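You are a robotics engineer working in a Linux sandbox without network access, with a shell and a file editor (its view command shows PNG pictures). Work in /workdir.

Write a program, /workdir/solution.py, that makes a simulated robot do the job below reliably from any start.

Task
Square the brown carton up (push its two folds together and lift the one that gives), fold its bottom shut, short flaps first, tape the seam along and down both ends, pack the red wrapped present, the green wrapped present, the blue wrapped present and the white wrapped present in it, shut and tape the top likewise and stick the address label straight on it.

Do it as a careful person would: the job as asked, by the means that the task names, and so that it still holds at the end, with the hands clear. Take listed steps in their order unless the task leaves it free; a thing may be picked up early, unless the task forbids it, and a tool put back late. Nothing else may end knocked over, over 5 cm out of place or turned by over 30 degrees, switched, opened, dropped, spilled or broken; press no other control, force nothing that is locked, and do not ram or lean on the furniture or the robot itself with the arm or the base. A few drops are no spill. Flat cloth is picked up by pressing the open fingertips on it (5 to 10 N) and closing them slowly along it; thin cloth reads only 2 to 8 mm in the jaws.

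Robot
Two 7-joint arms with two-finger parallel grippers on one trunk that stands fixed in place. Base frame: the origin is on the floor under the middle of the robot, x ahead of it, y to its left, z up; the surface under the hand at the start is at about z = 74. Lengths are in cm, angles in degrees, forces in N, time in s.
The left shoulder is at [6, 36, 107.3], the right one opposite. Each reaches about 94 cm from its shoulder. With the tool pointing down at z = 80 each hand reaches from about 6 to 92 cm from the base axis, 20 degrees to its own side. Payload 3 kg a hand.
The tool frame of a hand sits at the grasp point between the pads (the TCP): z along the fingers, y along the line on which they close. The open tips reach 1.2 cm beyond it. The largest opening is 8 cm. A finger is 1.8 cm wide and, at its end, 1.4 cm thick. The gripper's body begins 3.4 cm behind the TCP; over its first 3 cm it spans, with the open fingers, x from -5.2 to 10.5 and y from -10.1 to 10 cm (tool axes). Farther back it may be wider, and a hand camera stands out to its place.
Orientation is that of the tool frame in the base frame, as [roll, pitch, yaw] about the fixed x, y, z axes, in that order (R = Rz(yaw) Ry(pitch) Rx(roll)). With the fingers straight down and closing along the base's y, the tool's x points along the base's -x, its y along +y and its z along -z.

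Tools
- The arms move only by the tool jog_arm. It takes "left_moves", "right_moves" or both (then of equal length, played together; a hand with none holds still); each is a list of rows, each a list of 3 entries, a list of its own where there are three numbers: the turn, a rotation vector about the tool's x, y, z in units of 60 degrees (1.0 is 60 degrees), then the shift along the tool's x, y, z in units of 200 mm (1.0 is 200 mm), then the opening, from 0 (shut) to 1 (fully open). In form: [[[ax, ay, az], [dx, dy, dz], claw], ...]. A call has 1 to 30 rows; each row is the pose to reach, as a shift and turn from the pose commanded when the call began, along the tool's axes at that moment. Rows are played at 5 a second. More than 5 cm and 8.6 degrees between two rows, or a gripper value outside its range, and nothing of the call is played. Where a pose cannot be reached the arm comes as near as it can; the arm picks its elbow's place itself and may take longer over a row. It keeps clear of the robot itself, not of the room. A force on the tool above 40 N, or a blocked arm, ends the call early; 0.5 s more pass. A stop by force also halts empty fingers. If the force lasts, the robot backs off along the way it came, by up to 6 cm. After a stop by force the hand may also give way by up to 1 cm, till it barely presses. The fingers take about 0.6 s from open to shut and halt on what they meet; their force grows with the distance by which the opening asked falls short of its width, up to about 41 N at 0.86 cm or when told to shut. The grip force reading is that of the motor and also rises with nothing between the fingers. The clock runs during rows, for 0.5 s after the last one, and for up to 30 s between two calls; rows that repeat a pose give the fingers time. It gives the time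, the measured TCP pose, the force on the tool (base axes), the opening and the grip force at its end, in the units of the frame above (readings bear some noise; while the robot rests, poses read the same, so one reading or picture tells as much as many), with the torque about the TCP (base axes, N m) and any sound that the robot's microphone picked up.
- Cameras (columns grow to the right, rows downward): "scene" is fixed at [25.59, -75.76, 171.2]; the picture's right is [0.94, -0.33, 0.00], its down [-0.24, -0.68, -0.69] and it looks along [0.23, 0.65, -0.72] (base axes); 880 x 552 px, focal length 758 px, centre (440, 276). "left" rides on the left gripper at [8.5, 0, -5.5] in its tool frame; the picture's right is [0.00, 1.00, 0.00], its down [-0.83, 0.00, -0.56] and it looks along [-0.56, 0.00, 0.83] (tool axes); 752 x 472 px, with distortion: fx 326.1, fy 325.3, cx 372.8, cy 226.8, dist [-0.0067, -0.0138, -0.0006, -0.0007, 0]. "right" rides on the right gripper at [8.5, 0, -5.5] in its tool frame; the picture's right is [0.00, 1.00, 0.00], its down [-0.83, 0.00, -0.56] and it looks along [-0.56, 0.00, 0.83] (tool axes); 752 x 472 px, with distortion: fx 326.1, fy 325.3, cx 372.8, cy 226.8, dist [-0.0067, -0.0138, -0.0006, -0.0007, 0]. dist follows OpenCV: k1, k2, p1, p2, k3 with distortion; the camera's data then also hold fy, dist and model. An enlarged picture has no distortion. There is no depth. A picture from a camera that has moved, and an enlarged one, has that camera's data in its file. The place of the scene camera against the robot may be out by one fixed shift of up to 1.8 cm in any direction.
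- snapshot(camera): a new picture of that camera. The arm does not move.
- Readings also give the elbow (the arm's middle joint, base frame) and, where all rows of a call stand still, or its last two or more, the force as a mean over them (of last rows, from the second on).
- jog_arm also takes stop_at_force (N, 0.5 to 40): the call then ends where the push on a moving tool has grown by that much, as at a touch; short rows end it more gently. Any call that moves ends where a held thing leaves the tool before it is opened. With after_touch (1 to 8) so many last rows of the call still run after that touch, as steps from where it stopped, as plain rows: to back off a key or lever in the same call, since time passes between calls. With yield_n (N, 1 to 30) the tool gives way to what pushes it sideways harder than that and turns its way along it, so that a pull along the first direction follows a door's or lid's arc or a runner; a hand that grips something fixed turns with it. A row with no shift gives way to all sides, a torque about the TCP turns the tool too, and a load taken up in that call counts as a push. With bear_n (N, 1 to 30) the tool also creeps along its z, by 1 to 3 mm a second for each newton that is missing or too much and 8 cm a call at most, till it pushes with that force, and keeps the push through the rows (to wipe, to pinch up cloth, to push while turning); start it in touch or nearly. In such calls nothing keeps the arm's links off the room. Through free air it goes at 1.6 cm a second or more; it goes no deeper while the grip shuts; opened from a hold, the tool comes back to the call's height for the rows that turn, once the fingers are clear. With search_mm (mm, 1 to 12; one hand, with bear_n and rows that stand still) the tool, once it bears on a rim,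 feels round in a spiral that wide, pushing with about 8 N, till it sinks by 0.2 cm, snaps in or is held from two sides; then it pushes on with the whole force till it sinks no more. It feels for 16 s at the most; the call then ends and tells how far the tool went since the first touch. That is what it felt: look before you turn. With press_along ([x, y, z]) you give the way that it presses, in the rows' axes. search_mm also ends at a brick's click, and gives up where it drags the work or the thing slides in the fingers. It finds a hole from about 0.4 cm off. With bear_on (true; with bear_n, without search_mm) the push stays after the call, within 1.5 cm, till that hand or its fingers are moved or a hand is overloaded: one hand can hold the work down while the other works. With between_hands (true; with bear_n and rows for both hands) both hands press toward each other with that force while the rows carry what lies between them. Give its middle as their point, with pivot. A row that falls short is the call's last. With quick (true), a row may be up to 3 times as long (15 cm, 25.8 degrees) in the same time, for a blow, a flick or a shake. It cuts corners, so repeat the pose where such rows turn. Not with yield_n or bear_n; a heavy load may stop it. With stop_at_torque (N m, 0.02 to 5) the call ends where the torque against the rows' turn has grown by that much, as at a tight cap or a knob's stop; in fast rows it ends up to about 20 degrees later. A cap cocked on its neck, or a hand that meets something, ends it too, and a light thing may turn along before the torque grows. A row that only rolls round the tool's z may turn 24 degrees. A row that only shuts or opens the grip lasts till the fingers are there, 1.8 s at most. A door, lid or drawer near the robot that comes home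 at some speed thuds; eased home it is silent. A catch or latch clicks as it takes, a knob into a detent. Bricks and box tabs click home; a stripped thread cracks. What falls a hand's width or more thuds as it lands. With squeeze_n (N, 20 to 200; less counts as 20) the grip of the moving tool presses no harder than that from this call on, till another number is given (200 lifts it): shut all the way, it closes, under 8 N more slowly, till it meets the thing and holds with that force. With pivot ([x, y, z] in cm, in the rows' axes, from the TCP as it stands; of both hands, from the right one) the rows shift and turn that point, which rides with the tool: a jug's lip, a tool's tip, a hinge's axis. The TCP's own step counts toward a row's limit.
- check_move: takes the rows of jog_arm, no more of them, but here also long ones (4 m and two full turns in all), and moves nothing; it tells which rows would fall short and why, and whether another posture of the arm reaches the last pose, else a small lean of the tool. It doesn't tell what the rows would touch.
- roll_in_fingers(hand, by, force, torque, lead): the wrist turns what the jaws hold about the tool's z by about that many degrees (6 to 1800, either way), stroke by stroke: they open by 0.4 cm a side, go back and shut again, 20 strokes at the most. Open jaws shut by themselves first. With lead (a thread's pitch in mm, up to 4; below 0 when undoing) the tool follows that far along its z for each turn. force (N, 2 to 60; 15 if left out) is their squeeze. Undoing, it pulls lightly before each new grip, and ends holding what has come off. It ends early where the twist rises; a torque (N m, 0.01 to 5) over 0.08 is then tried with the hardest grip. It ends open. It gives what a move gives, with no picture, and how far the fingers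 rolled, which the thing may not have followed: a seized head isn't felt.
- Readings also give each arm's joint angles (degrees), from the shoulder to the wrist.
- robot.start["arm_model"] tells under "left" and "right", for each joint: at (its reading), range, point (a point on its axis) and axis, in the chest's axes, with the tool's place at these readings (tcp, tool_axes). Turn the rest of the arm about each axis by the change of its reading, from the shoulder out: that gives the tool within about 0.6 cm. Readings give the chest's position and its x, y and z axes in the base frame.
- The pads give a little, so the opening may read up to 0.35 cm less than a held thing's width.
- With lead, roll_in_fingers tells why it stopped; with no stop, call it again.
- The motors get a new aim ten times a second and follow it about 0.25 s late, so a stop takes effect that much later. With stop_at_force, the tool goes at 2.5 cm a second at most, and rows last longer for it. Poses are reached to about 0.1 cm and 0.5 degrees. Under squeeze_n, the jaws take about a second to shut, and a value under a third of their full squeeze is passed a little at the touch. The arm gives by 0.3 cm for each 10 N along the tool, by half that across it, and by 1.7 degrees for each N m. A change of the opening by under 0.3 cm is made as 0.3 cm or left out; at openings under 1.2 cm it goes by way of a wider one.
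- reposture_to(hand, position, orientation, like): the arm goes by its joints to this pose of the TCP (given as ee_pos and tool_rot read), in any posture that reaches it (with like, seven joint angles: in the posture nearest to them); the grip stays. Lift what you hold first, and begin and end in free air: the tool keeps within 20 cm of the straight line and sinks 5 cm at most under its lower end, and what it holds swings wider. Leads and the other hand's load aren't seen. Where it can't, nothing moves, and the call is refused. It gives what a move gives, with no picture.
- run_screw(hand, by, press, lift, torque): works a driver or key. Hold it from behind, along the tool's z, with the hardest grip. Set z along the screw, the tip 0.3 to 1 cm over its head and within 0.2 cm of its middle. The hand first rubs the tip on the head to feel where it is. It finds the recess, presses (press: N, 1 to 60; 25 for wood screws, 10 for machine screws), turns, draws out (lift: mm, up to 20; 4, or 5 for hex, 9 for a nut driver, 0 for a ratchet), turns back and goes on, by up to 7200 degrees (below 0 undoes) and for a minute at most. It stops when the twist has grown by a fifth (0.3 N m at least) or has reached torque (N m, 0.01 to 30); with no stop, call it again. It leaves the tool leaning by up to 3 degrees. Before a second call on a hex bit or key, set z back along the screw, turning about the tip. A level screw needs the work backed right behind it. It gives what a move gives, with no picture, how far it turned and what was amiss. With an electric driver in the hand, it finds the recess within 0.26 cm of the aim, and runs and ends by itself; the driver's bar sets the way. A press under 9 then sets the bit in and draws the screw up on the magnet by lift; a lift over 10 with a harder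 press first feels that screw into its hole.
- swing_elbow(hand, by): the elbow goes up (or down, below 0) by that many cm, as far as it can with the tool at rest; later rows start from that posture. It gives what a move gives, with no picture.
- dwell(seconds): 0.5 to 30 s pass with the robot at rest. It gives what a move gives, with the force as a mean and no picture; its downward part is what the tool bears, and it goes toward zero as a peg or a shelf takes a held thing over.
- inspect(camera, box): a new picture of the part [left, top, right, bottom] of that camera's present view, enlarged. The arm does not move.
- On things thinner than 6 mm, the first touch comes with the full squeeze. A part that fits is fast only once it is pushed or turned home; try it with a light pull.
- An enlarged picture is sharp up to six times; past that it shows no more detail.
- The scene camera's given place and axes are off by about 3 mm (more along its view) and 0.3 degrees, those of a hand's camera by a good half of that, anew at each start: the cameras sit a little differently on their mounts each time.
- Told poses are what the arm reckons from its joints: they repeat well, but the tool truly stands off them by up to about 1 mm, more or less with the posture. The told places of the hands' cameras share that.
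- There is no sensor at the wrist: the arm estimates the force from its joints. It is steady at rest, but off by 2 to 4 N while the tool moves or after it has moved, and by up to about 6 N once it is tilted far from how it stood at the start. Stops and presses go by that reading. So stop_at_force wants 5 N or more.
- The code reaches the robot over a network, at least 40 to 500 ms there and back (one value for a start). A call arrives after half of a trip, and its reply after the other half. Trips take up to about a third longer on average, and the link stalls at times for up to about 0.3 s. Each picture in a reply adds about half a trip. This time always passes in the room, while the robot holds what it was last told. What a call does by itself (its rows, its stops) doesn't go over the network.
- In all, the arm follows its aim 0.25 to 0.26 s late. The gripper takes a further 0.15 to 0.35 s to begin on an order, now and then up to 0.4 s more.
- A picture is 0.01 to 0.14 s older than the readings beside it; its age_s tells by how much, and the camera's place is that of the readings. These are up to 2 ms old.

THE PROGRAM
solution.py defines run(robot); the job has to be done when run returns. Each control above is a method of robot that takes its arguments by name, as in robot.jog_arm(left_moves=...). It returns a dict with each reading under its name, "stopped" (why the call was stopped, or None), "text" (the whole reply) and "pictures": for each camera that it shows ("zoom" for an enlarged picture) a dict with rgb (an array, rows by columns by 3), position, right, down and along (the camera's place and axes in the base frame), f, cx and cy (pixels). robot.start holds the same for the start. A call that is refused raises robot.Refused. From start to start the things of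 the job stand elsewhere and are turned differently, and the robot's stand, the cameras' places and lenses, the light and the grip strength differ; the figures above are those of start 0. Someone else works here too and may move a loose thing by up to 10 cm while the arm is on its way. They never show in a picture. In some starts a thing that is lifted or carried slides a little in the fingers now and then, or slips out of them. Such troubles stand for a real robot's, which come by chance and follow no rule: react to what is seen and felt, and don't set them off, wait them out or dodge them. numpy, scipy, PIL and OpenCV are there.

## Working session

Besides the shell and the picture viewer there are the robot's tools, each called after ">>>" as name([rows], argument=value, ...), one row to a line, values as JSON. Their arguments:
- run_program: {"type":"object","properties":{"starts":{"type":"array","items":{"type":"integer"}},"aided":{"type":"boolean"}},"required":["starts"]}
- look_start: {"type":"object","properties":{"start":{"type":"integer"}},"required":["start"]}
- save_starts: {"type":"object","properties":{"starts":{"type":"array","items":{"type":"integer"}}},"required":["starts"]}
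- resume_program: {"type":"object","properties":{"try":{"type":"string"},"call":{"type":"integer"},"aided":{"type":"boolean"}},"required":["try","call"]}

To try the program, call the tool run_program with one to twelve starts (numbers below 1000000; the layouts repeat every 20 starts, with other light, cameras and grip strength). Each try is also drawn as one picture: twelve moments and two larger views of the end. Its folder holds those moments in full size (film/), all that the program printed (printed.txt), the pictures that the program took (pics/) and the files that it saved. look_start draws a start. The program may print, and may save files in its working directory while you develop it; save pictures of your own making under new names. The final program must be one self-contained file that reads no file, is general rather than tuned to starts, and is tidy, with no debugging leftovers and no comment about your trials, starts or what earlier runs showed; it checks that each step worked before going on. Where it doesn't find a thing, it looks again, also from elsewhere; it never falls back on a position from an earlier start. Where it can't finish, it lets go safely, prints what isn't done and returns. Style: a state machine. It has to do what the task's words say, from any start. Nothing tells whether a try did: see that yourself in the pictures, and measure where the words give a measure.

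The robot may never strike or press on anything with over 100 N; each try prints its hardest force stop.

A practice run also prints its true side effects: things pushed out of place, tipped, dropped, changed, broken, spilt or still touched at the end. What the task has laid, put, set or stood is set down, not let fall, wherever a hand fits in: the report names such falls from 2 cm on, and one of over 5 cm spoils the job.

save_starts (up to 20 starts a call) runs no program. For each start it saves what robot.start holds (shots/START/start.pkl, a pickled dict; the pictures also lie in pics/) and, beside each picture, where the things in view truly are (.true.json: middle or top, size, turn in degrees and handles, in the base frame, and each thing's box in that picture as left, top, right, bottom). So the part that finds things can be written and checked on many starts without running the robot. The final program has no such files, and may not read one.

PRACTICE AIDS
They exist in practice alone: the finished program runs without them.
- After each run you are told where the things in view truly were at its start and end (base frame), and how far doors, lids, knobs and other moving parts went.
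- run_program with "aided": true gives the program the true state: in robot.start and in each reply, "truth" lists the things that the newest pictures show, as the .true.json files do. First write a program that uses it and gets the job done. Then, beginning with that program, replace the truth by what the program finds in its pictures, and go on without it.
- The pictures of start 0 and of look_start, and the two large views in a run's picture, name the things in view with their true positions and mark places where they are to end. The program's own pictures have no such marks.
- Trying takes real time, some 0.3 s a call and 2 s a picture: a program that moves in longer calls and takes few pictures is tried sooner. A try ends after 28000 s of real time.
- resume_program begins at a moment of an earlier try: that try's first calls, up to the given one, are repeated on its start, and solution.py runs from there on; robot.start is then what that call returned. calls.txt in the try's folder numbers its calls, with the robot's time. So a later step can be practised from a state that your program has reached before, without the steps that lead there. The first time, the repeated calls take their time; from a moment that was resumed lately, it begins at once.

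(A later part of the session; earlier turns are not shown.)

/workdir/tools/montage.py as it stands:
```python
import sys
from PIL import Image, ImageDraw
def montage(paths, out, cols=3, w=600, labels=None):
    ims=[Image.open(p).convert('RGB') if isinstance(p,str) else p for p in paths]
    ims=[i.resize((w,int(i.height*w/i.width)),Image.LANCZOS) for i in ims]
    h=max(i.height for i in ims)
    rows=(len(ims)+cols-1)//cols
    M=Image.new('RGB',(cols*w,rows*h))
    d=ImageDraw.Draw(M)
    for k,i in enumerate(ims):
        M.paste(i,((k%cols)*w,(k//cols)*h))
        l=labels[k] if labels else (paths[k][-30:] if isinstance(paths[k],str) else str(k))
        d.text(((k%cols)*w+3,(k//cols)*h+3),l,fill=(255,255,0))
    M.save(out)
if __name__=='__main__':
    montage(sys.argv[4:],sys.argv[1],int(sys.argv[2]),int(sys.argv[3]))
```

View /workdir/view/m1.png

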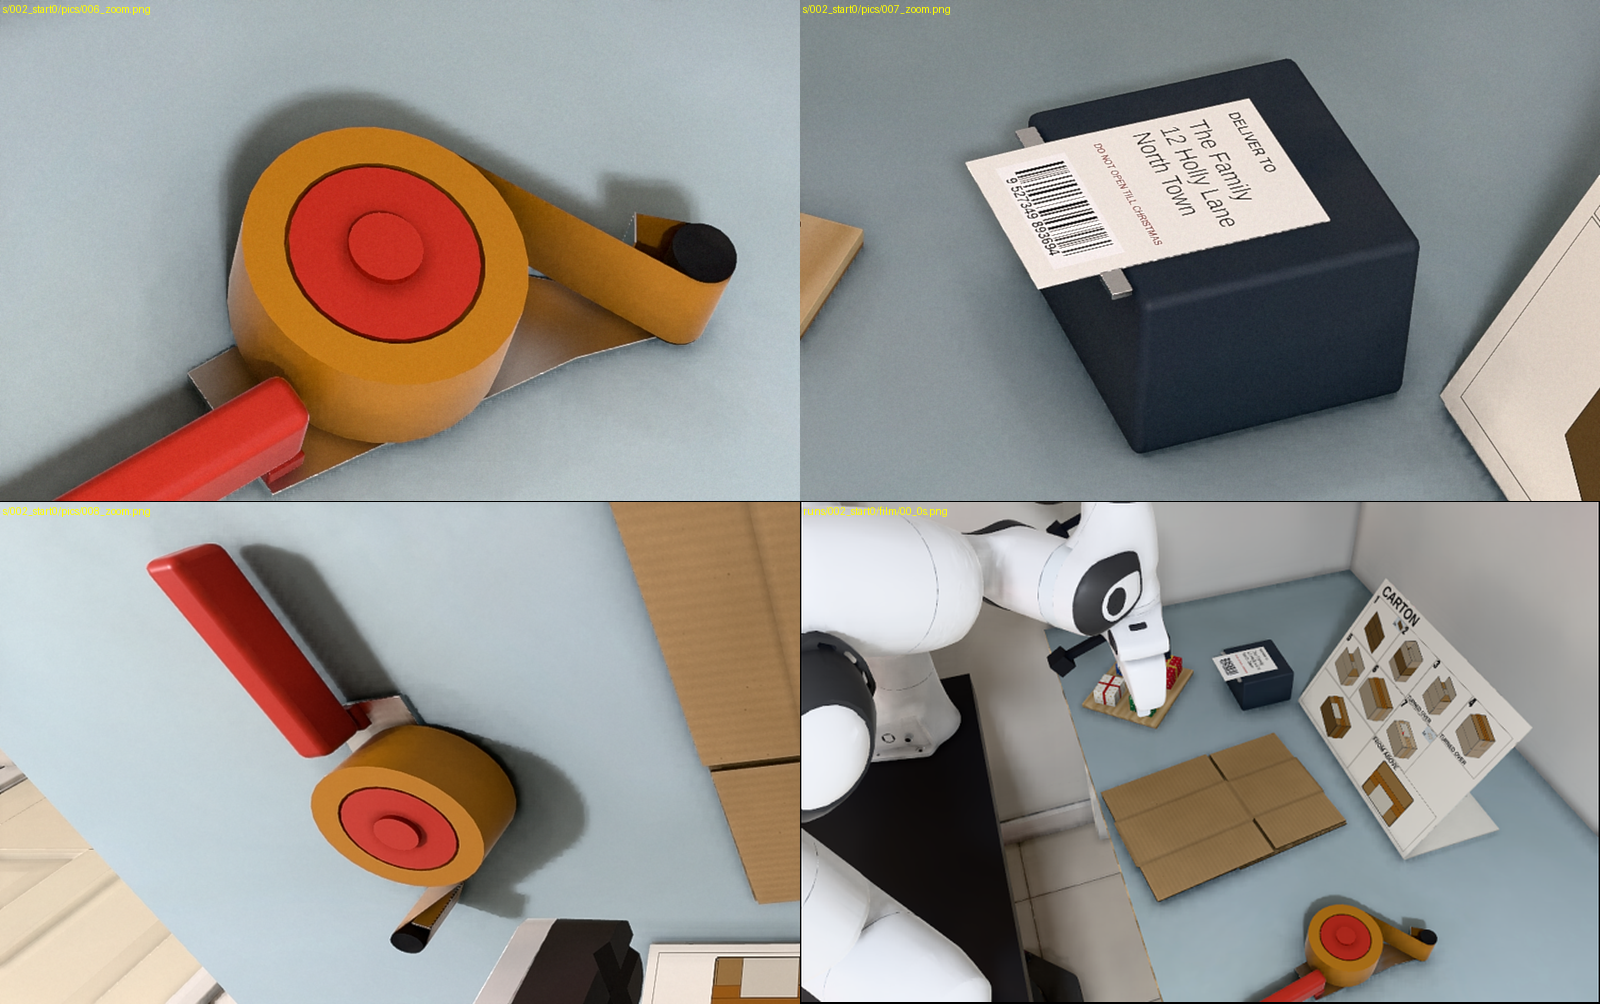

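```bash
cd /workdir; cat > solution.py <<'E'
import numpy as np, json, os, sys, time
def run(robot):
    print(os.getcwd(), os.listdir('.'), sys.path)
    try: print(os.listdir('/workdir'))
    except Exception as e: print(e)
    t=time.time()
    r=robot.jog_arm(left_moves=[[[0,0,0],[0,0,-0.02*i],1] for i in range(1,11)])
    print(time.time()-t, list(r.keys()), list(r.get('pictures',{}).keys())); print(r['text'])
    t=time.time()
    r=robot.jog_arm(right_moves=[[[0,0,0.1*i],[0,-0.08*i,0],1] for i in range(1,21)])
    print(time.time()-t, list(r.keys()), list(r.get('pictures',{}).keys())); print(r['text'])
    t=time.time()
    r=robot.snapshot(camera='right')
    print(time.time()-t, list(r.keys()), list(r.get('pictures',{}).keys())); print(r['text'])
    r=robot.check_move(right_moves=[[[0,1.5,0],[0,0,0],1],[[0,0,0],[-4,0,0],1]])
    print(time.time()-t, list(r.keys()), list(r.get('pictures',{}).keys())); print(r['text'])
    t=time.time()
    r=robot.dwell(seconds=10)
    print(time.time()-t, list(r.keys()), list(r.get('pictures',{}).keys())); print(r['text'])
    print([x for x in dir(robot) if not x.startswith('_')])
E
```

```text
(no output)
```

>>> run_program(starts=[10])

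```text
start 10: the program ran to its end; ended at 18 s after 5 calls; force stops 0; side effects: none; picture: runs/003_start10/film.png
truly, at the start (base frame, cm): brown carton middle [61.5, -6.0, 74.2], turned -90.0 degrees; wrapped present middle [60.8, 24.4, 76.5], turned -83.0 degrees; brown carton inside top [57.0, -6.0, 81.8], turned -90.0 degrees; wrapped present middle [61.4, 14.4, 76.7], turned -90.0 degrees; wrapped present middle [52.4, 23.8, 76.2], turned -88.0 degrees; wrapped present middle [53.0, 13.8, 76.4], turned -81.0 degrees; address label middle [75.4, 19.5, 81.5], turned -90.0 degrees; brown carton back bottom flap middle [52.6, -21.0, 75.1], turned to 0.0 degrees (shut 90.0, open 0.0); brown carton front bottom flap middle [52.6, -6.0, 74.2], turned to 0.0 degrees (shut 90.0, open 0.0); brown carton right bottom flap middle [53.0, -24.5, 74.4], turned to -0.0 degrees (shut 90.0, open 0.0); brown carton left bottom flap middle [53.0, -2.5, 74.8], turned to 0.0 degrees (shut 90.0, open 0.0); brown carton back wall middle [61.5, -21.0, 75.1], turned to 178.0 degrees (shut 90.0, open 0.0); present board middle [56.9, 19.1, 74.4], turned -86.0 degrees; brown carton right wall middle [61.5, -24.5, 74.4], turned to 2.0 degrees (shut 90.0, open 0.0); brown carton left wall middle [61.5, -2.5, 74.8], turned to 2.0 degrees (shut 90.0, open 0.0); brown carton back top flap middle [70.4, -21.0, 75.1], turned to 0.0 degrees (shut 90.0, open 0.0)
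truly, at the end (base frame, cm): brown carton middle [61.5, -6.0, 74.2], turned -90.0 degrees; wrapped present middle [60.8, 24.4, 76.5], turned -83.0 degrees; brown carton inside top [57.0, -6.0, 81.8], turned -90.0 degrees; wrapped present middle [61.4, 14.4, 76.7], turned -90.0 degrees; wrapped present middle [52.4, 23.8, 76.2], turned -88.0 degrees; wrapped present middle [53.0, 13.8, 76.4], turned -81.0 degrees; address label middle [75.4, 19.5, 81.5], turned -90.0 degrees; red tape gun middle [63.5, -43.0, 76.9], turned 10.0 degrees; present board middle [56.9, 19.1, 74.4], turned -86.0 degrees; brown carton right bottom flap middle [53.0, -24.5, 74.4], turned to -0.0 degrees (shut 90.0, open 0.0); brown carton right wall middle [61.5, -24.5, 74.4], turned to 2.0 degrees (shut 90.0, open 0.0); brown carton back bottom flap middle [52.6, -21.0, 75.1], turned to 0.0 degrees (shut 90.0, open 0.0); brown carton back wall middle [61.5, -21.0, 75.1], turned to 178.0 degrees (shut 90.0, open 0.0); label feeder middle [78.0, 19.5, 77.7], turned -90.0 degrees; brown carton back top flap middle [70.4, -21.0, 75.1], turned to 0.0 degrees (shut 90.0, open 0.0); brown carton left bottom flap middle [53.0, -2.5, 74.8], turned to 0.0 degrees (shut 90.0, open 0.0)
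truly, parts that move: brown carton back bottom flap turns from 90 (shut) to 0 (open) degrees: 0 at the start, 0 to 0 on the way, 0 at the end; brown carton front bottom flap turns from 90 (shut) to 0 (open) degrees: 0 at the start, 0 to 0 on the way, 0 at the end; brown carton right bottom flap turns from 90 (shut) to 0 (open) degrees: -0 at the start, -0 to -0 on the way, -0 at the end; brown carton left bottom flap turns from 90 (shut) to 0 (open) degrees: 0 at the start, 0 to 0 on the way, 0 at the end; brown carton back wall turns from 90 (shut) to 0 (open) degrees: 178 at the start, 178 to 178 on the way, 178 at the end; brown carton right wall turns from 90 (shut) to 0 (open) degrees: 2 at the start, 2 to 2 on the way, 2 at the end; brown carton left wall turns from 90 (shut) to 0 (open) degrees: 2 at the start, 2 to 2 on the way, 2 at the end; brown carton back top flap turns from 90 (shut) to 0 (open) degrees: 0 at the start, 0 to 0 on the way, 0 at the end
ht_tool_rot', 'right_force', 'right_moment', 'right_opening', 'right_grasp_force', 'right_joint angles', 'right_elbow', "right joints allow a turn about the tool's z of", 'chest position', 'chest axes', 'pictures'] []
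t: 7.3
left_ee_pos: [51.16, 24.2, 110.94]
left_tool_rot: [180.0, -0.1, -180.0]
left_force: [-1.3, 0.7, -0.3]
left_moment: [-0.03, -0.1, 0.05]
left_opening: 8.0
left_grasp_force: 0.1
left_joint angles: [6.1, -15.7, 7.9, 129.8, 2.3, 65.7, 12.8]
left_elbow: [5.21, 34.89, 139.89]
right_ee_pos: [50.66, -46.21, 105.92]
right_tool_rot: [-179.7, -0.1, 59.6]
right_force: [1.4, 1.3, -1.4]
right_moment: [-0.17, 0.23, 0.0]
right_opening: 8.0
right_grasp_force: 0.0
right_joint angles: [-9.5, -14.4, -3.3, 136.3, -0.7, 58.4, 108.1]
right_elbow: [5.99, -36.51, 140.01]
right joints allow a turn about the tool's z of: [10.0, -360.0]
chest position: [0.02, -0.01, 107.28]
chest axes: [[1.0, 0.0, -0.0001], [0.0, 1.0, 0.0], [0.0001, 0.0, 1.0]]
2.097907781600952 ['stopped', 'text', 'taken', 'pictures'] ['right']
taken
3.1993064880371094 ['stopped', 'text', 'right hand would fall short', 'pictures'] []
right hand would fall short: row 2 (row 2: the arm is stretched; short by 3.1 cm and 3.0 degrees; no clear posture reaches the last pose from here; it does with the tool turned by [-29.0, -8.0, 0.0] degrees about the base axes)
15.654043436050415 ['stopped', 'text', 't', 'left_ee_pos', 'left_tool_rot', 'left_force', 'left_mean force', 'left_moment', 'left_opening', 'left_grasp_force', 'left_joint angles', 'left_elbow', 'right_ee_pos', 'right_tool_rot', 'right_force', 'right_mean force', 'right_moment', 'right_opening', 'right_grasp_force', 'right_joint angles', 'right_elbow', 'chest position', 'chest axes', 'pictures'] []
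t: 18.3
left_ee_pos: [51.15, 24.2, 110.94]
left_tool_rot: [180.0, -0.1, -180.0]
left_force: [-1.4, 0.7, -0.1]
left_mean force: [-1.46, 0.69, -0.19]
left_moment: [-0.02, -0.1, 0.05]
left_opening: 8.0
left_grasp_force: 0.1
left_joint angles: [6.1, -15.7, 7.9, 129.8, 2.3, 65.8, 12.8]
left_elbow: [5.21, 34.89, 139.89]
right_ee_pos: [50.67, -46.16, 105.95]
right_tool_rot: [-179.8, 0.0, 59.9]
right_force: [1.3, 1.3, -1.0]
right_mean force: [1.28, 1.33, -1.14]
right_moment: [-0.12, 0.23, -0.01]
right_opening: 8.0
right_grasp_force: 0.1
right_joint angles: [-9.5, -14.5, -3.2, 136.3, -0.8, 58.3, 108.0]
right_elbow: [5.99, -36.51, 140.01]
chest position: [0.01, -0.01, 107.28]
chest axes: [[1.0, 0.0, 0.0], [0.0, 1.0, 0.0], [0.0, 0.0, 1.0]]
['Refused', 'start']
```

```bash
cd /workdir; d=$(ls -d runs/* | tail -1); cat $d/printed.txt | cut -c1-600; ls $d/pics; cat $d/calls.txt
```

```text
['shots', 'solution.py', 'tools', 'view', 'pics', 'start0', 'runs']
4.044196844100952 ['stopped', 'text', 't', 'left_ee_pos', 'left_tool_rot', 'left_force', 'left_moment', 'left_opening', 'left_grasp_force', 'left_joint angles', 'left_elbow', 'right_ee_pos', 'right_tool_rot', 'right_force', 'right_moment', 'right_opening', 'right_grasp_force', 'right_joint angles', 'right_elbow', "left joints allow a turn about the tool's z of", 'chest position', 'chest axes', 'pictures'] []
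t: 2.6
left_ee_pos: [51.15, 24.2, 110.95]
left_tool_rot: [180.0, -0.1, -180.0]
left_force: [-0.6, -0.3, -0.5]
left_moment: [0.04, -0.03, 0.09]
left_opening: 8.0
left_grasp_force: 0.0
left_joint angles: [6.1, -15.7, 7.9, 129.8, 2.3, 65.8, 12.8]
left_elbow: [5.21, 34.89, 139.89]
right_ee_pos: [50.63, -14.18, 105.93]
right_tool_rot: [-180.0, 0.0, 180.0]
right_force: [0.0, 0.0, 0.0]
right_moment: [-0.01, -0.03, 0.0]
right_opening: 8.0
right_grasp_force: 0.1
right_joint angles: [19.8, -7.9, 6.0, 129.5, 1.0, 58.4, 25.3]
right_elbow: [9.3, -33.89, 139.71]
left joints allow a turn about the tool's z of: [230.0, -110.0]
chest position: [0.01, -0.01, 107.28]
chest axes: [[1.0, 0.0, 0.0], [0.0, 1.0, 0.0], [0.0, 0.0, 1.0]]
6.722309589385986 ['stopped', 'text', 't', 'left_ee_pos', 'left_tool_rot', 'left_force', 'left_moment', 'left_opening', 'left_grasp_force', 'left_joint angles', 'left_elbow', 'right_ee_pos', 'right_tool_rot', 'right_force', 'right_moment', 'right_opening', 'right_grasp_force', 'right_joint angles', 'right_elbow', "right joints allow a turn about the tool's z of", 'chest position', 'chest axes', 'pictures'] []
t: 7.3
left_ee_pos: [51.16, 24.2, 110.94]
left_tool_rot: [180.0, -0.1, -180.0]
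left_force: [-1.3, 0.7, -0.3]
left_moment: [-0.03, -0.1, 0.05]
left_opening: 8.0
left_grasp_force: 0.1
left_joint angles: [6.1, -15.7, 7.9, 129.8, 2.3, 65.7, 12.8]
left_elbow: [5.21, 34.89, 139.89]
right_ee_pos: [50.66, -46.21, 105.92]
right_tool_rot: [-179.7, -0.1, 59.6]
right_force: [1.4, 1.3, -1.4]
right_moment: [-0.17, 0.23, 0.0]
right_opening: 8.0
right_grasp_force: 0.0
right_joint angles: [-9.5, -14.4, -3.3, 136.3, -0.7, 58.4, 108.1]
right_elbow: [5.99, -36.51, 140.01]
right joints allow a turn about the tool's z of: [10.0, -360.0]
chest position: [0.02, -0.01, 107.28]
chest axes: [[1.0, 0.0, -0.0001], [0.0, 1.0, 0.0], [0.0001, 0.0, 1.0]]
2.097907781600952 ['stopped', 'text', 'taken', 'pictures'] ['right']
taken
3.1993064880371094 ['stopped', 'text', 'right hand would fall short', 'pictures'] []
right hand would fall short: row 2 (row 2: the arm is stretched; short by 3.1 cm and 3.0 degrees; no clear posture reaches the last pose from here; it does with the tool turned by [-29.0, -8.0, 0.0] degrees about the base axes)
15.654043436050415 ['stopped', 'text', 't', 'left_ee_pos', 'left_tool_rot', 'left_force', 'left_mean force', 'left_moment', 'left_opening', 'left_grasp_force', 'left_joint angles', 'left_elbow', 'right_ee_pos', 'right_tool_rot', 'right_force', 'right_mean force', 'right_moment', 'right_opening', 'right_grasp_force', 'right_joint angles', 'right_elbow', 'chest position', 'chest axes', 'pictures'] []
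t: 18.3
left_ee_pos: [51.15, 24.2, 110.94]
left_tool_rot: [180.0, -0.1, -180.0]
left_force: [-1.4, 0.7, -0.1]
left_mean force: [-1.46, 0.69, -0.19]
left_moment: [-0.02, -0.1, 0.05]
left_opening: 8.0
left_grasp_force: 0.1
left_joint angles: [6.1, -15.7, 7.9, 129.8, 2.3, 65.8, 12.8]
left_elbow: [5.21, 34.89, 139.89]
right_ee_pos: [50.67, -46.16, 105.95]
right_tool_rot: [-179.8, 0.0, 59.9]
right_force: [1.3, 1.3, -1.0]
right_mean force: [1.28, 1.33, -1.14]
right_moment: [-0.12, 0.23, -0.01]
right_opening: 8.0
right_grasp_force: 0.1
right_joint angles: [-9.5, -14.5, -3.2, 136.3, -0.8, 58.3, 108.0]
right_elbow: [5.99, -36.51, 140.01]
chest position: [0.01, -0.01, 107.28]
chest axes: [[1.0, 0.0, 0.0], [0.0, 1.0, 0.0], [0.0, 0.0, 1.0]]
['Refused', 'start']
000_left.json
000_left.png
000_right.json
000_right.png
000_scene.json
000_scene.png
004_right.json
004_right.png
1 2.6 s jog_arm
2 7.3 s jog_arm
3 7.4 s snapshot
4 7.6 s check_move
5 18.3 s dwell
```

```bash
mkdir -p /workdir/dev; cd /workdir; cat > dev/lib.py <<'E'
import numpy as np, json, os, sys, time, pickle
from scipy.spatial.transform import Rotation as Rot
SIDES=('left','right')
X,Y,Z=np.eye(3)
def vec(*a): return np.array(a,float)
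def unit(v): v=np.asarray(v,float); return v/np.linalg.norm(v)
def rot(axis,deg): return Rot.from_rotvec(unit(axis)*np.radians(deg)).as_matrix()
def rotvec(R): return np.degrees(Rot.from_matrix(R).as_rotvec())
def heading(deg): return vec(np.cos(np.radians(deg)),np.sin(np.radians(deg)),0)
def wrap(a,p=360): return (a+p/2)%p-p/2
class Pose:
    def __init__(s,p,R=None): s.p=np.array(p,float); s.R=np.eye(3) if R is None else np.array(R,float)
    def __matmul__(s,o):
        if isinstance(o,Pose): return Pose(s.p+s.R@o.p,s.R@o.R)
        return np.asarray(o,float)@s.R.T+s.p
    def inv(s): return Pose(-s.R.T@s.p,s.R.T)
    def moved(s,d): return Pose(s.p+np.asarray(d,float),s.R)
    def turned(s,axis,deg,about=None):
        Q=rot(axis,deg); c=s.p if about is None else np.asarray(about,float)
        return Pose(c+Q@(s.p-c),Q@s.R)
    def toward(s,o,f): return Pose(s.p+f*(o.p-s.p), s.R@Rot.from_rotvec(f*Rot.from_matrix(s.R.T@o.R).as_rotvec()).as_matrix())
    def gap(s,o): return np.linalg.norm(s.p-o.p), np.linalg.norm(rotvec(s.R.T@o.R))
    def __repr__(s): return f'P({np.round(s.p,2).tolist()} z{np.round(s.R[:,2],2).tolist()} x{np.round(s.R[:,0],2).tolist()})'
def frame(z,x):
    z=unit(z); x=unit(np.asarray(x,float)-z*np.dot(x,z)); return np.column_stack([x,np.cross(z,x),z])
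def down(yaw=0): return frame(-Z,-heading(yaw))
LOG=None
def log(*a):
    global LOG
    if LOG is None: LOG=open('log.txt','a')
    print(*a,file=LOG,flush=True)
class Bot:
    def __init__(s,robot):
        s.robot=robot; s.n=0; s.truth={}; s.read(robot.start)
        s.aim={h:s.pose[h] for h in SIDES}; s.claw={h:min(8,s.opening[h]) for h in SIDES}
    def read(s,r):
        s.last=r
        for t in r.get('truth') or []:
            k=t['name']+(str(t['size']) if t['name']=='wrapped present' else '')
            s.truth[k]=t
        if 'left_ee_pos' not in r: return
        s.t=r['t']
        s.pose={h:Pose(r[h+'_ee_pos'],Rot.from_euler('xyz',r[h+'_tool_rot'],degrees=True).as_matrix()) for h in SIDES}
        s.force={h:np.array(r[h+'_force']) for h in SIDES}
        s.moment={h:np.array(r[h+'_moment']) for h in SIDES}
        s.opening={h:r[h+'_opening'] for h in SIDES}
        s.joints={h:np.array(r[h+'_joint angles']) for h in SIDES}
    def call(s,name,**k):
        s.n+=1; r=getattr(s.robot,name)(**k); s.read(r); return r
    def report(s,tag,hands):
        r=s.last
        extra={k:v for k,v in r.items() if not any(k.endswith(e) for e in ('ee_pos','tool_rot','_force','moment','opening','joint angles','elbow','chest position','chest axes','z of','mean force')) and k not in('text','t','pictures','truth') and v}
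        log(f'#{s.n} t={s.t} {tag}',extra or '')
        for h in hands:
            d,a=s.aim[h].gap(s.pose[h])
            log(f'    {h[0]} {s.pose[h]} err {np.round(s.pose[h].p-s.aim[h].p,2).tolist()} {a:.1f} F{s.force[h].tolist()} M{s.moment[h].tolist()} o{s.opening[h]} g{r[h+"_grasp_force"]} q{np.round(s.joints[h]).astype(int).tolist()}')
    def go(s,left=None,right=None,step=4.5,turn=8.0,tag='',**opts):
        """left/right: list of Pose or (Pose, claw)."""
        paths={h:(p if isinstance(p,list) else [p]) for h,p in (('left',left),('right',right)) if p is not None}
        n=max(len(p) for p in paths.values())
        rows={h:[] for h in paths}; cur={h:(s.aim[h],s.claw[h]) for h in paths}
        for i in range(n):
            nxt={}
            for h,p in paths.items():
                w=p[min(i,len(p)-1)]
                nxt[h]=(w if isinstance(w,tuple) else (w,cur[h][1]))
            m=1
            for h in paths:
                d,a=cur[h][0].gap(nxt[h][0]); m=max(m,int(np.ceil(max(d/step,a/turn)-1e-6)))
            for h in paths:
                for k in range(1,m+1): rows[h].append((cur[h][0].toward(nxt[h][0],k/m),cur[h][1]+(nxt[h][1]-cur[h][1])*k/m))
            cur=nxt
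        total=len(next(iter(rows.values()))); calls=-(-total//30); size=-(-total//calls)
        for i in range(0,total,size):
            args={}
            for h in rows:
                inv=s.aim[h].inv(); out=[]
                for P,c in rows[h][i:i+size]:
                    D=inv@P; out.append([(rotvec(D.R)/60).tolist(),(D.p/20).tolist(),float(np.clip(c/8,0,1))])
                args[h+'_moves']=out
            r=s.call('jog_arm',**args,**opts)
            for h in rows: s.aim[h],s.claw[h]=rows[h][min(i+size,total)-1]
            s.report(tag,list(rows))
            if r['stopped'] or opts.get('bear_n') or opts.get('yield_n'):
                for h in rows: s.aim[h]=s.pose[h]
                if r['stopped']: return r['stopped']
        return None
    def grip(s,h,claw,**o):
        return s.go(**{h:[(s.aim[h],claw)]},tag='grip',**o)
    def snap(s,cam):
        r=s.call('snapshot',camera=cam); return r['pictures'][cam]
    def zoom(s,cam,box):
        r=s.call('inspect',camera=cam,box=[int(round(b)) for b in box]); return r['pictures']['zoom']
    def watch(s,p,radius=22,tag=''):
        """scene zoom on a point"""
        c=s.scene; d=np.asarray(p,float)-c['position']; z=d@c['along']
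        u=c['cx']+c['f']*(d@c['right'])/z; v=c['cy']+c['f']*(d@c['down'])/z; r=c['f']*radius/z
        r=min(r,275); u=np.clip(u,r*1.59,880-r*1.59); v=np.clip(v,r,552-r)
        pic=s.zoom('scene',[max(0,u-r*1.59),v-r,min(880,u+r*1.59),v+r]); s.show(tag); return pic
    def show(s,tag=''):
        T=s.last.get('truth') or []
        log(f'  [{s.n}] truth {tag}:',' | '.join((t['name'].replace('brown carton ','')+(f" {t['now']}" if 'now' in t else f" {t.get('centre',t.get('top'))} y{t.get('yaw')} t{t.get('tilt')}")) for t in T if 'carton' in t['name'] and 'leaflet' not in t['name'] or 'gun' in t['name']))
    def save(s,name,**extra):
        pickle.dump(dict(aim=s.aim,claw=s.claw,n=s.n,truth=s.truth,scene=s.scene,pose=s.pose,extra=extra),open(f'state_{name}.pkl','wb')); log('SAVED',name,'call',s.n)
    def load(s,path):
        d=pickle.load(open(path,'rb')); s.aim=d['aim']; s.claw=d['claw']; s.n=d['n']; s.truth={**d['truth'],**s.truth}; s.scene=d['scene']; return d['extra']
def begin(robot):
    b=Bot(robot)
    if 'scene' in robot.start.get('pictures',{}): b.scene={k:v for k,v in robot.start['pictures']['scene'].items() if k!='rgb'}
    return b
CAM=Pose([8.5,0,-5.5],np.column_stack([[0,1,0],[-0.8268,0,-0.5625],[-0.5625,0,0.8268]]))
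def look_pose(cam_pos,target,up):
    """tool pose that puts the hand camera at cam_pos looking at target, picture's up along `up`"""
    a=unit(np.asarray(target,float)-cam_pos); d=unit(-np.asarray(up,float)+a*np.dot(up,a)); r=np.cross(d,a)
    return Pose(cam_pos,np.column_stack([r,d,a]))@CAM.inv()
E
cat > solution.py <<'E'
import sys; sys.path.insert(0,'/workdir/dev')
from lib import *
def run(robot):
    b=begin(robot)
    g=vec(63.5,-43,79)
    b.go(right=look_pose(g+vec(0,0,32),g,-X)); b.snap('right'); log(b.truth.get('red tape gun'))
    b.zoom('right',[216,127,536,327])
    g2=vec(73,-42,79)
    b.go(right=look_pose(g2+vec(0,0,17),g2,-X)); b.snap('right'); b.zoom('right',[216,127,536,327])
    g2=vec(70,-42,77)
    b.go(right=look_pose(g2+vec(0,14,16),g2,Y)); b.snap('right'); b.zoom('right',[216,127,536,327])
    b.go(right=look_pose(g2+vec(-12,22,14),g2-vec(6,0,0),Z+Y*3)); b.snap('right')
E

```

```text
(no output)
```

```bash
cd /workdir; cat > solution.py <<'E'
import sys; sys.path.insert(0,'/workdir/dev')
from lib import *
def run(robot):
    b=begin(robot)
    g=vec(63.5,-43,79)
    b.go(right=look_pose(g+vec(0,0,26),g,-X)); b.snap('right'); log(b.truth.get('red tape gun'))
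    g2=vec(73,-42,79)
    b.go(right=look_pose(g2+vec(0,0,16),g2,-X)); b.snap('right'); b.zoom('right',[216,127,536,327])
    g2=vec(72,-42,77)
    b.go(right=look_pose(g2+vec(0,15,14),g2,-Z)); b.snap('right'); b.zoom('right',[216,127,536,327])
    b.go(right=look_pose(g2+vec(-14,20,12),g2-vec(10,0,0),-Z)); b.snap('right')
    # hand geometry: left camera looks at the right hand
    b.go(right=Pose([55,-8,95],down(0)), left=look_pose(vec(55,30,110),vec(55,-8,100),-Z)); b.snap('left'); b.zoom('left',[216,127,536,327])
    b.go(right=Pose([55,-8,95],down(-90))); b.zoom('left',[216,127,536,327])
E
cat > tools/last.sh <<'E'
#!/bin/bash
ls -d /workdir/runs/* | tail -1
E
chmod +x tools/last.sh
```

```text
(no output)
```

>>> run_program(starts=[10], aided=true)

```text
start 10: the program ran to its end; ended at 19 s after 15 calls; force stops 0; side effects: none; picture: runs/004_start10/film.png
truly, at the start (base frame, cm): brown carton middle [61.5, -6.0, 74.2], turned -90.0 degrees; wrapped present middle [60.8, 24.4, 76.5], turned -83.0 degrees; brown carton inside top [57.0, -6.0, 81.8], turned -90.0 degrees; wrapped present middle [61.4, 14.4, 76.7], turned -90.0 degrees; wrapped present middle [52.4, 23.8, 76.2], turned -88.0 degrees; wrapped present middle [53.0, 13.8, 76.4], turned -81.0 degrees; address label middle [75.4, 19.5, 81.5], turned -90.0 degrees; brown carton back bottom flap middle [52.6, -21.0, 75.1], turned to 0.0 degrees (shut 90.0, open 0.0); brown carton front bottom flap middle [52.6, -6.0, 74.2], turned to 0.0 degrees (shut 90.0, open 0.0); brown carton right bottom flap middle [53.0, -24.5, 74.4], turned to -0.0 degrees (shut 90.0, open 0.0); brown carton left bottom flap middle [53.0, -2.5, 74.8], turned to 0.0 degrees (shut 90.0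, open 0.0); brown carton back wall middle [61.5, -21.0, 75.1], turned to 178.0 degrees (shut 90.0, open 0.0); present board middle [56.9, 19.1, 74.4], turned -86.0 degrees; brown carton right wall middle [61.5, -24.5, 74.4], turned to 2.0 degrees (shut 90.0, open 0.0); brown carton left wall middle [61.5, -2.5, 74.8], turned to 2.0 degrees (shut 90.0, open 0.0); brown carton back top flap middle [70.4, -21.0, 75.1], turned to 0.0 degrees (shut 90.0, open 0.0)
truly, at the end (base frame, cm): wrapped present middle [60.8, 24.4, 76.5], turned -83.0 degrees; brown carton inside top [57.0, -6.0, 81.8], turned -90.0 degrees; wrapped present middle [61.4, 14.4, 76.7], turned -90.0 degrees; wrapped present middle [52.4, 23.8, 76.2], turned -88.0 degrees; wrapped present middle [53.0, 13.8, 76.4], turned -81.0 degrees; address label middle [75.4, 19.5, 81.5], turned -90.0 degrees; brown carton left bottom flap middle [53.0, -2.5, 74.8], turned to 0.0 degrees (shut 90.0, open 0.0); brown carton front bottom flap middle [52.6, -6.0, 74.2], turned to 0.0 degrees (shut 90.0, open 0.0); brown carton left wall middle [61.5, -2.5, 74.8], turned to 2.0 degrees (shut 90.0, open 0.0); brown carton back bottom flap middle [52.6, -21.0, 75.1], turned to 0.0 degrees (shut 90.0, open 0.0); brown carton back wall middle [61.5, -21.0, 75.1], turned to 178.0 degrees (shut 90.0, open 0.0); brown carton right bottom flap middle [53.0, -24.5, 74.4], turned to -0.0 degrees (shut 90.0, open 0.0); brown carton right wall middle [61.5, -24.5, 74.4], turned to 2.0 degrees (shut 90.0, open 0.0); brown carton left top flap middle [70.0, -2.5, 74.8], turned to 0.0 degrees (shut 90.0, open 0.0); brown carton front top flap middle [70.4, -6.0, 74.2], turned to 0.0 degrees (shut 90.0, open 0.0); brown carton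 back top flap middle [70.4, -21.0, 75.1], turned to 0.0 degrees (shut 90.0, open 0.0)
truly, parts that move: brown carton back bottom flap turns from 90 (shut) to 0 (open) degrees: 0 at the start, 0 to 0 on the way, 0 at the end; brown carton front bottom flap turns from 90 (shut) to 0 (open) degrees: 0 at the start, 0 to 0 on the way, 0 at the end; brown carton right bottom flap turns from 90 (shut) to 0 (open) degrees: -0 at the start, -0 to -0 on the way, -0 at the end; brown carton left bottom flap turns from 90 (shut) to 0 (open) degrees: 0 at the start, 0 to 0 on the way, 0 at the end; brown carton back wall turns from 90 (shut) to 0 (open) degrees: 178 at the start, 178 to 178 on the way, 178 at the end; brown carton right wall turns from 90 (shut) to 0 (open) degrees: 2 at the start, 2 to 2 on the way, 2 at the end; brown carton left wall turns from 90 (shut) to 0 (open) degrees: 2 at the start, 2 to 2 on the way, 2 at the end; brown carton back top flap turns from 90 (shut) to 0 (open) degrees: 0 at the start, 0 to 0 on the way, 0 at the end
```

```bash
cd /workdir; d=$(tools/last.sh); cat $d/log.txt; ls $d/pics; python3 tools/montage.py view/m1.png 2 752 $(ls $d/pics/*.png | grep -v 000_ | head -6)
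```

```text
#1 t=3.0  
    r P([67.41, -42.91, 95.75] z[-0.56, -0.0, -0.83] x[-0.83, 0.0, 0.56]) err [-0.02, 0.09, 0.08] 0.2 F[1.6, 0.6, -1.9] M[-0.04, 0.13, -0.02] o8.0 g0.1 q[0, 43, -8, 70, 1, 102, -7]
{'name': 'red tape gun', 'centre': [63.5, -43.0, 76.9], 'size': [30.7, 12.5, 5.8], 'yaw': 10.0, 'tilt': 0, 'foot_top_z': [74.0, 79.8], 'handles': [[54.6, -46.3, 76.9]]}
#3 t=5.3  {'right hand out of reach, approached as far as the arm can': 'row 3 (row 3: the arm is stretched; short by 1.9 cm and 0.0 degrees)'}
    r P([73.14, -42.35, 89.5] z[-0.56, -0.0, -0.83] x[-0.83, 0.0, 0.56]) err [-3.79, -0.35, 3.83] 0.2 F[1.0, 0.3, 0.2] M[0.08, 0.05, 0.01] o8.0 g0.1 q[-3, 72, -6, 26, 2, 116, -6]
#6 t=9.2  
    r P([68.29, -36.96, 91.31] z[-0.0, -0.22, -0.98] x[0.0, 0.98, -0.22]) err [-3.71, -0.46, 3.8] 0.2 F[1.2, -1.1, -0.2] M[0.15, 0.14, 0.06] o8.0 g0.0 q[29, 27, -29, 110, 0, 46, 92]
#9 t=11.0  
    r P([56.27, -32.19, 91.45] z[0.09, -0.42, -0.9] x[-0.18, 0.89, -0.43]) err [-3.7, -0.35, 3.79] 0.1 F[1.8, 0.2, -1.4] M[-0.04, 0.19, -0.07] o8.0 g0.0 q[47, 10, -38, 136, -31, 40, 113]
#11 t=14.6  
    l P([54.99, 19.97, 111.46] z[-0.0, -0.66, -0.75] x[0.01, 0.75, -0.66]) err [-0.01, -0.01, 0.03] 0.3 F[-3.1, 1.2, 0.4] M[-0.09, -0.08, 0.26] o8.0 g0.0 q[24, -10, -17, 128, 43, 63, -104]
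    r P([51.2, -8.35, 98.83] z[-0.0, -0.0, -1.0] x[-1.0, 0.0, 0.0]) err [-3.8, -0.35, 3.83] 0.2 F[1.7, -1.7, -0.4] M[0.16, 0.0, -0.05] o8.0 g0.0 q[52, 3, -21, 128, 1, 49, 30]
#14 t=18.4  
    r P([51.23, -8.38, 98.84] z[0.0, -0.0, -1.0] x[0.0, 1.0, -0.0]) err [-3.77, -0.38, 3.84] 0.1 F[-0.1, -0.1, -0.7] M[0.08, -0.09, 0.05] o8.0 g0.1 q[75, 4, -44, 128, 4, 49, 119]
000_left.json
000_left.png
000_right.json
000_right.png
000_scene.json
000_scene.png
002_right.json
002_right.png
005_right.json
005_right.png
006_zoom.json
006_zoom.png
008_right.json
008_right.png
009_zoom.json
009_zoom.png
012_right.json
012_right.png
014_left.json
014_left.png
015_zoom.json
015_zoom.png
018_zoom.json
018_zoom.png
```

View /workdir/view/m1.png

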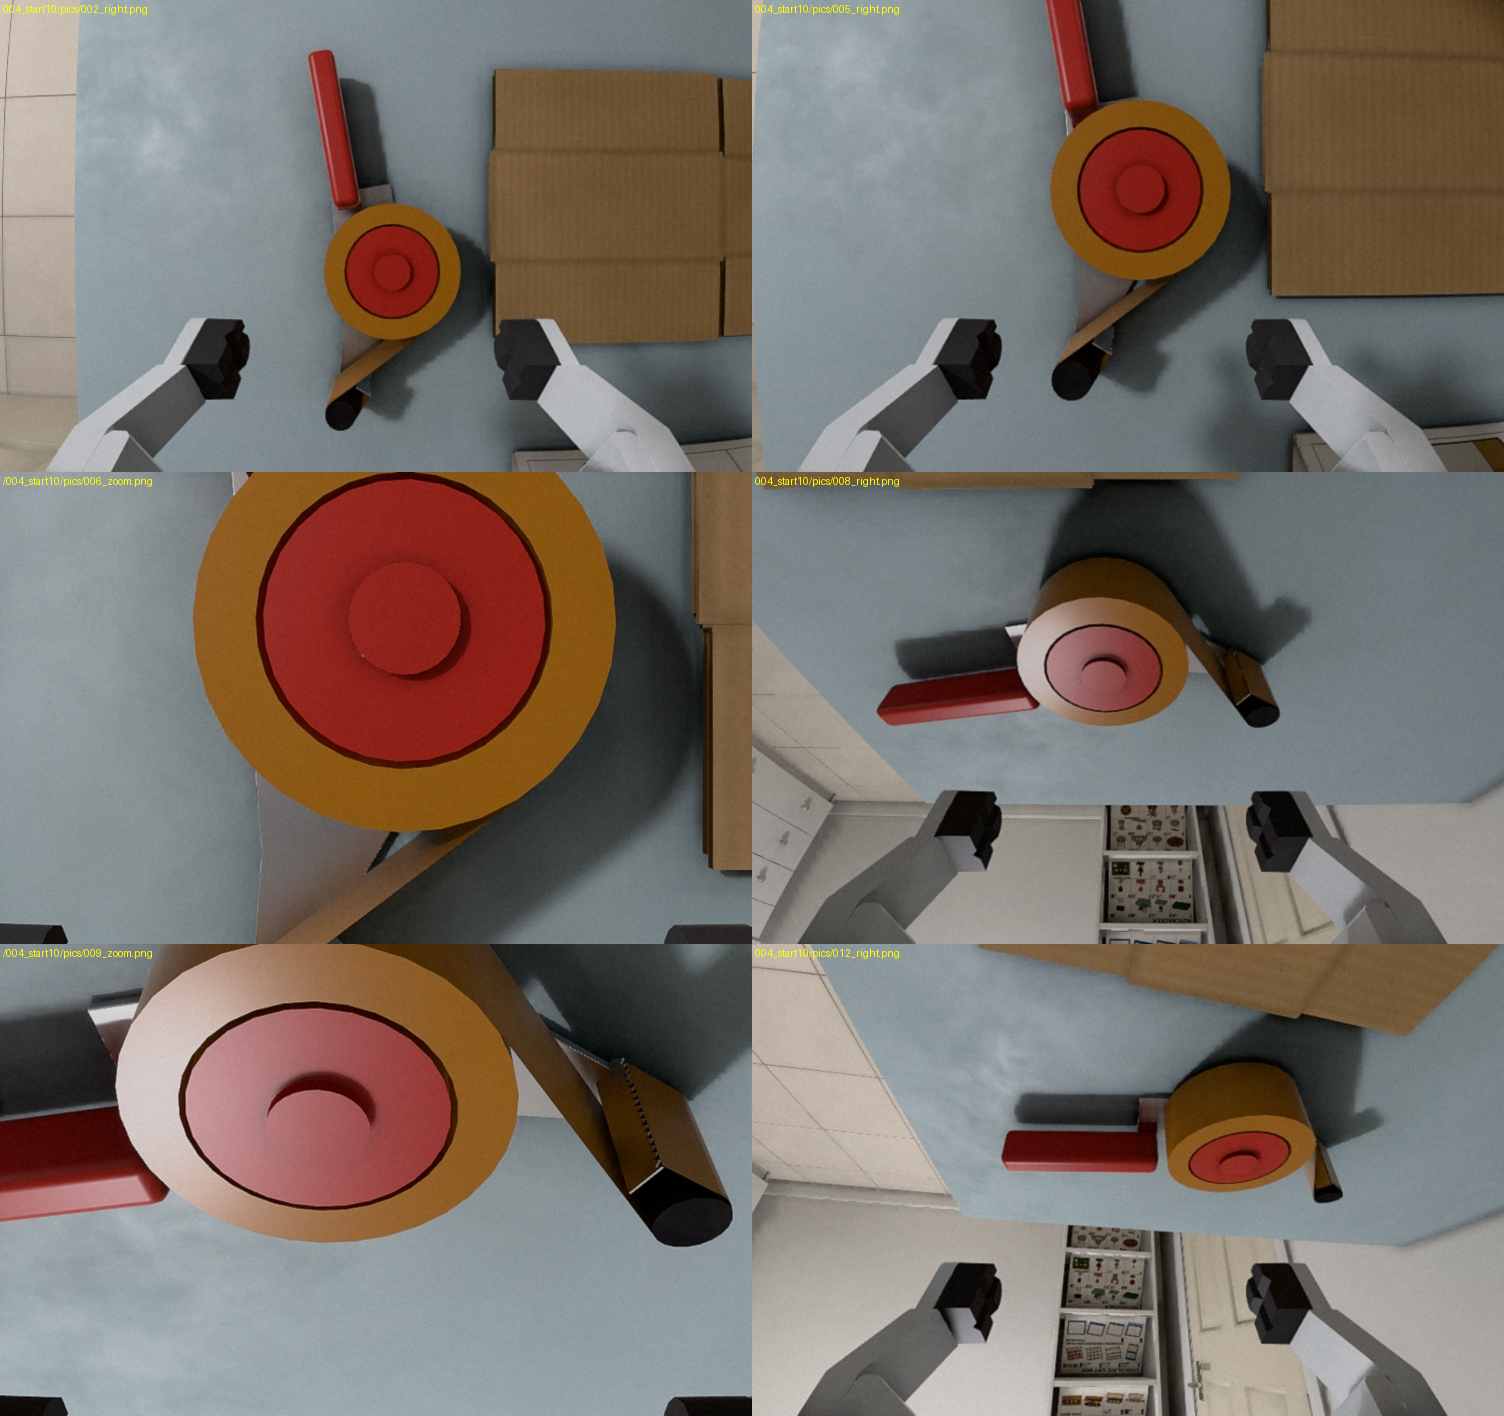

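```bash
cd /workdir; d=$(tools/last.sh); python3 tools/montage.py view/m1.png 2 752 $d/pics/015_zoom.png $d/pics/018_zoom.png
cat > dev/cam.py <<'E'
import numpy as np, json, cv2
from PIL import Image
def load(path):
    c=json.load(open(path.replace('.png','.json'))); c={k:(np.array(v) if isinstance(v,list) else v) for k,v in c.items()}
    c['rgb']=np.array(Image.open(path).convert('RGB')); return c
def KD(c): return np.array([[c['f'],0,c['cx']],[0,c.get('fy',c['f']),c['cy']],[0,0,1.]]), np.array(c.get('dist',np.zeros(5)),float)
def axes(c): return np.array([c['right'],c['down'],c['along']],float)
def project(c,P):
    P=np.asarray(P,float); q=(P.reshape(-1,3)-c['position'])@axes(c).T
    K,D=KD(c); x=q[:,0]/q[:,2]; y=q[:,1]/q[:,2]; r2=x*x+y*y; r2c=np.minimum(r2,2.5); k=1+D[0]*r2c+D[1]*r2c*r2c
    u=K[0,0]*(x*k+2*D[2]*x*y+D[3]*(r2+2*x*x))+K[0,2]; v=K[1,1]*(y*k+D[2]*(r2+2*y*y)+2*D[3]*x*y)+K[1,2]
    return np.stack([u,v],-1).reshape(P.shape[:-1]+(2,))
def rays(c,uv):
    K,D=KD(c); n=cv2.undistortPoints(np.asarray(uv,float).reshape(-1,1,2),K,D).reshape(-1,2)
    return np.c_[n,np.ones(len(n))]@axes(c)
def onplane(c,uv,p0,n=(0,0,1)):
    if np.isscalar(p0): p0=np.array([0,0,p0])
    r=rays(c,uv); n=np.array(n,float); t=((p0-c['position'])@n)/(r@n); return c['position']+r*t[:,None]
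def rectify(c,o,ex,ey,rx,ry,res=20):
    xs=np.arange(rx[0],rx[1],1/res); ys=np.arange(ry[1],ry[0],-1/res)
    G=np.asarray(o,float)+xs[None,:,None]*np.asarray(ex,float)+ys[:,None,None]*np.asarray(ey,float)
    uv=project(c,G).astype(np.float32); return cv2.remap(c['rgb'],uv[...,0],uv[...,1],cv2.INTER_CUBIC)
def grid(im,rx,ry,res,every=1,lab=2):
    im=im.copy(); ov=im.copy()
    for x in range(int(np.ceil(rx[0])),int(rx[1])+1):
        if x%every==0: u=int((x-rx[0])*res); cv2.line(ov,(u,0),(u,im.shape[0]),(0,255,255) if x%5==0 else (255,255,255),1)
    for y in range(int(np.ceil(ry[0])),int(ry[1])+1):
        if y%every==0: v=int((ry[1]-y)*res); cv2.line(ov,(0,v),(im.shape[1],v),(0,255,255) if y%5==0 else (255,255,255),1)
    im=cv2.addWeighted(im,.75,ov,.25,0)
    for x in range(int(np.ceil(rx[0])),int(rx[1])+1):
        if x%lab==0: cv2.putText(im,str(x),(int((x-rx[0])*res)+2,12),0,.4,(255,255,0),1)
    for y in range(int(np.ceil(ry[0])),int(ry[1])+1):
        if y%lab==0: cv2.putText(im,str(y),(2,int((ry[1]-y)*res)-2),0,.4,(255,255,0),1)
    return im
E
python3 - <<'E'
import sys; sys.path.insert(0,'dev')
from cam import *; from lib import *
d='runs/004_start10/pics/'
ex=heading(10); ey=heading(100); ims=[]
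for f,z in (('002_right.png',79.3),('002_right.png',74.15)):
    c=load(d+f); im=rectify(c,[63.5,-43,z],ex,ey,(-17,18),(-7,8),40); im=np.clip(im*1.5,0,255).astype(np.uint8); ims.append(grid(im,(-17,18),(-7,8),40))
Image.fromarray(np.vstack(ims)).save('view/m2.png')
E
```

```text
(no output)
```

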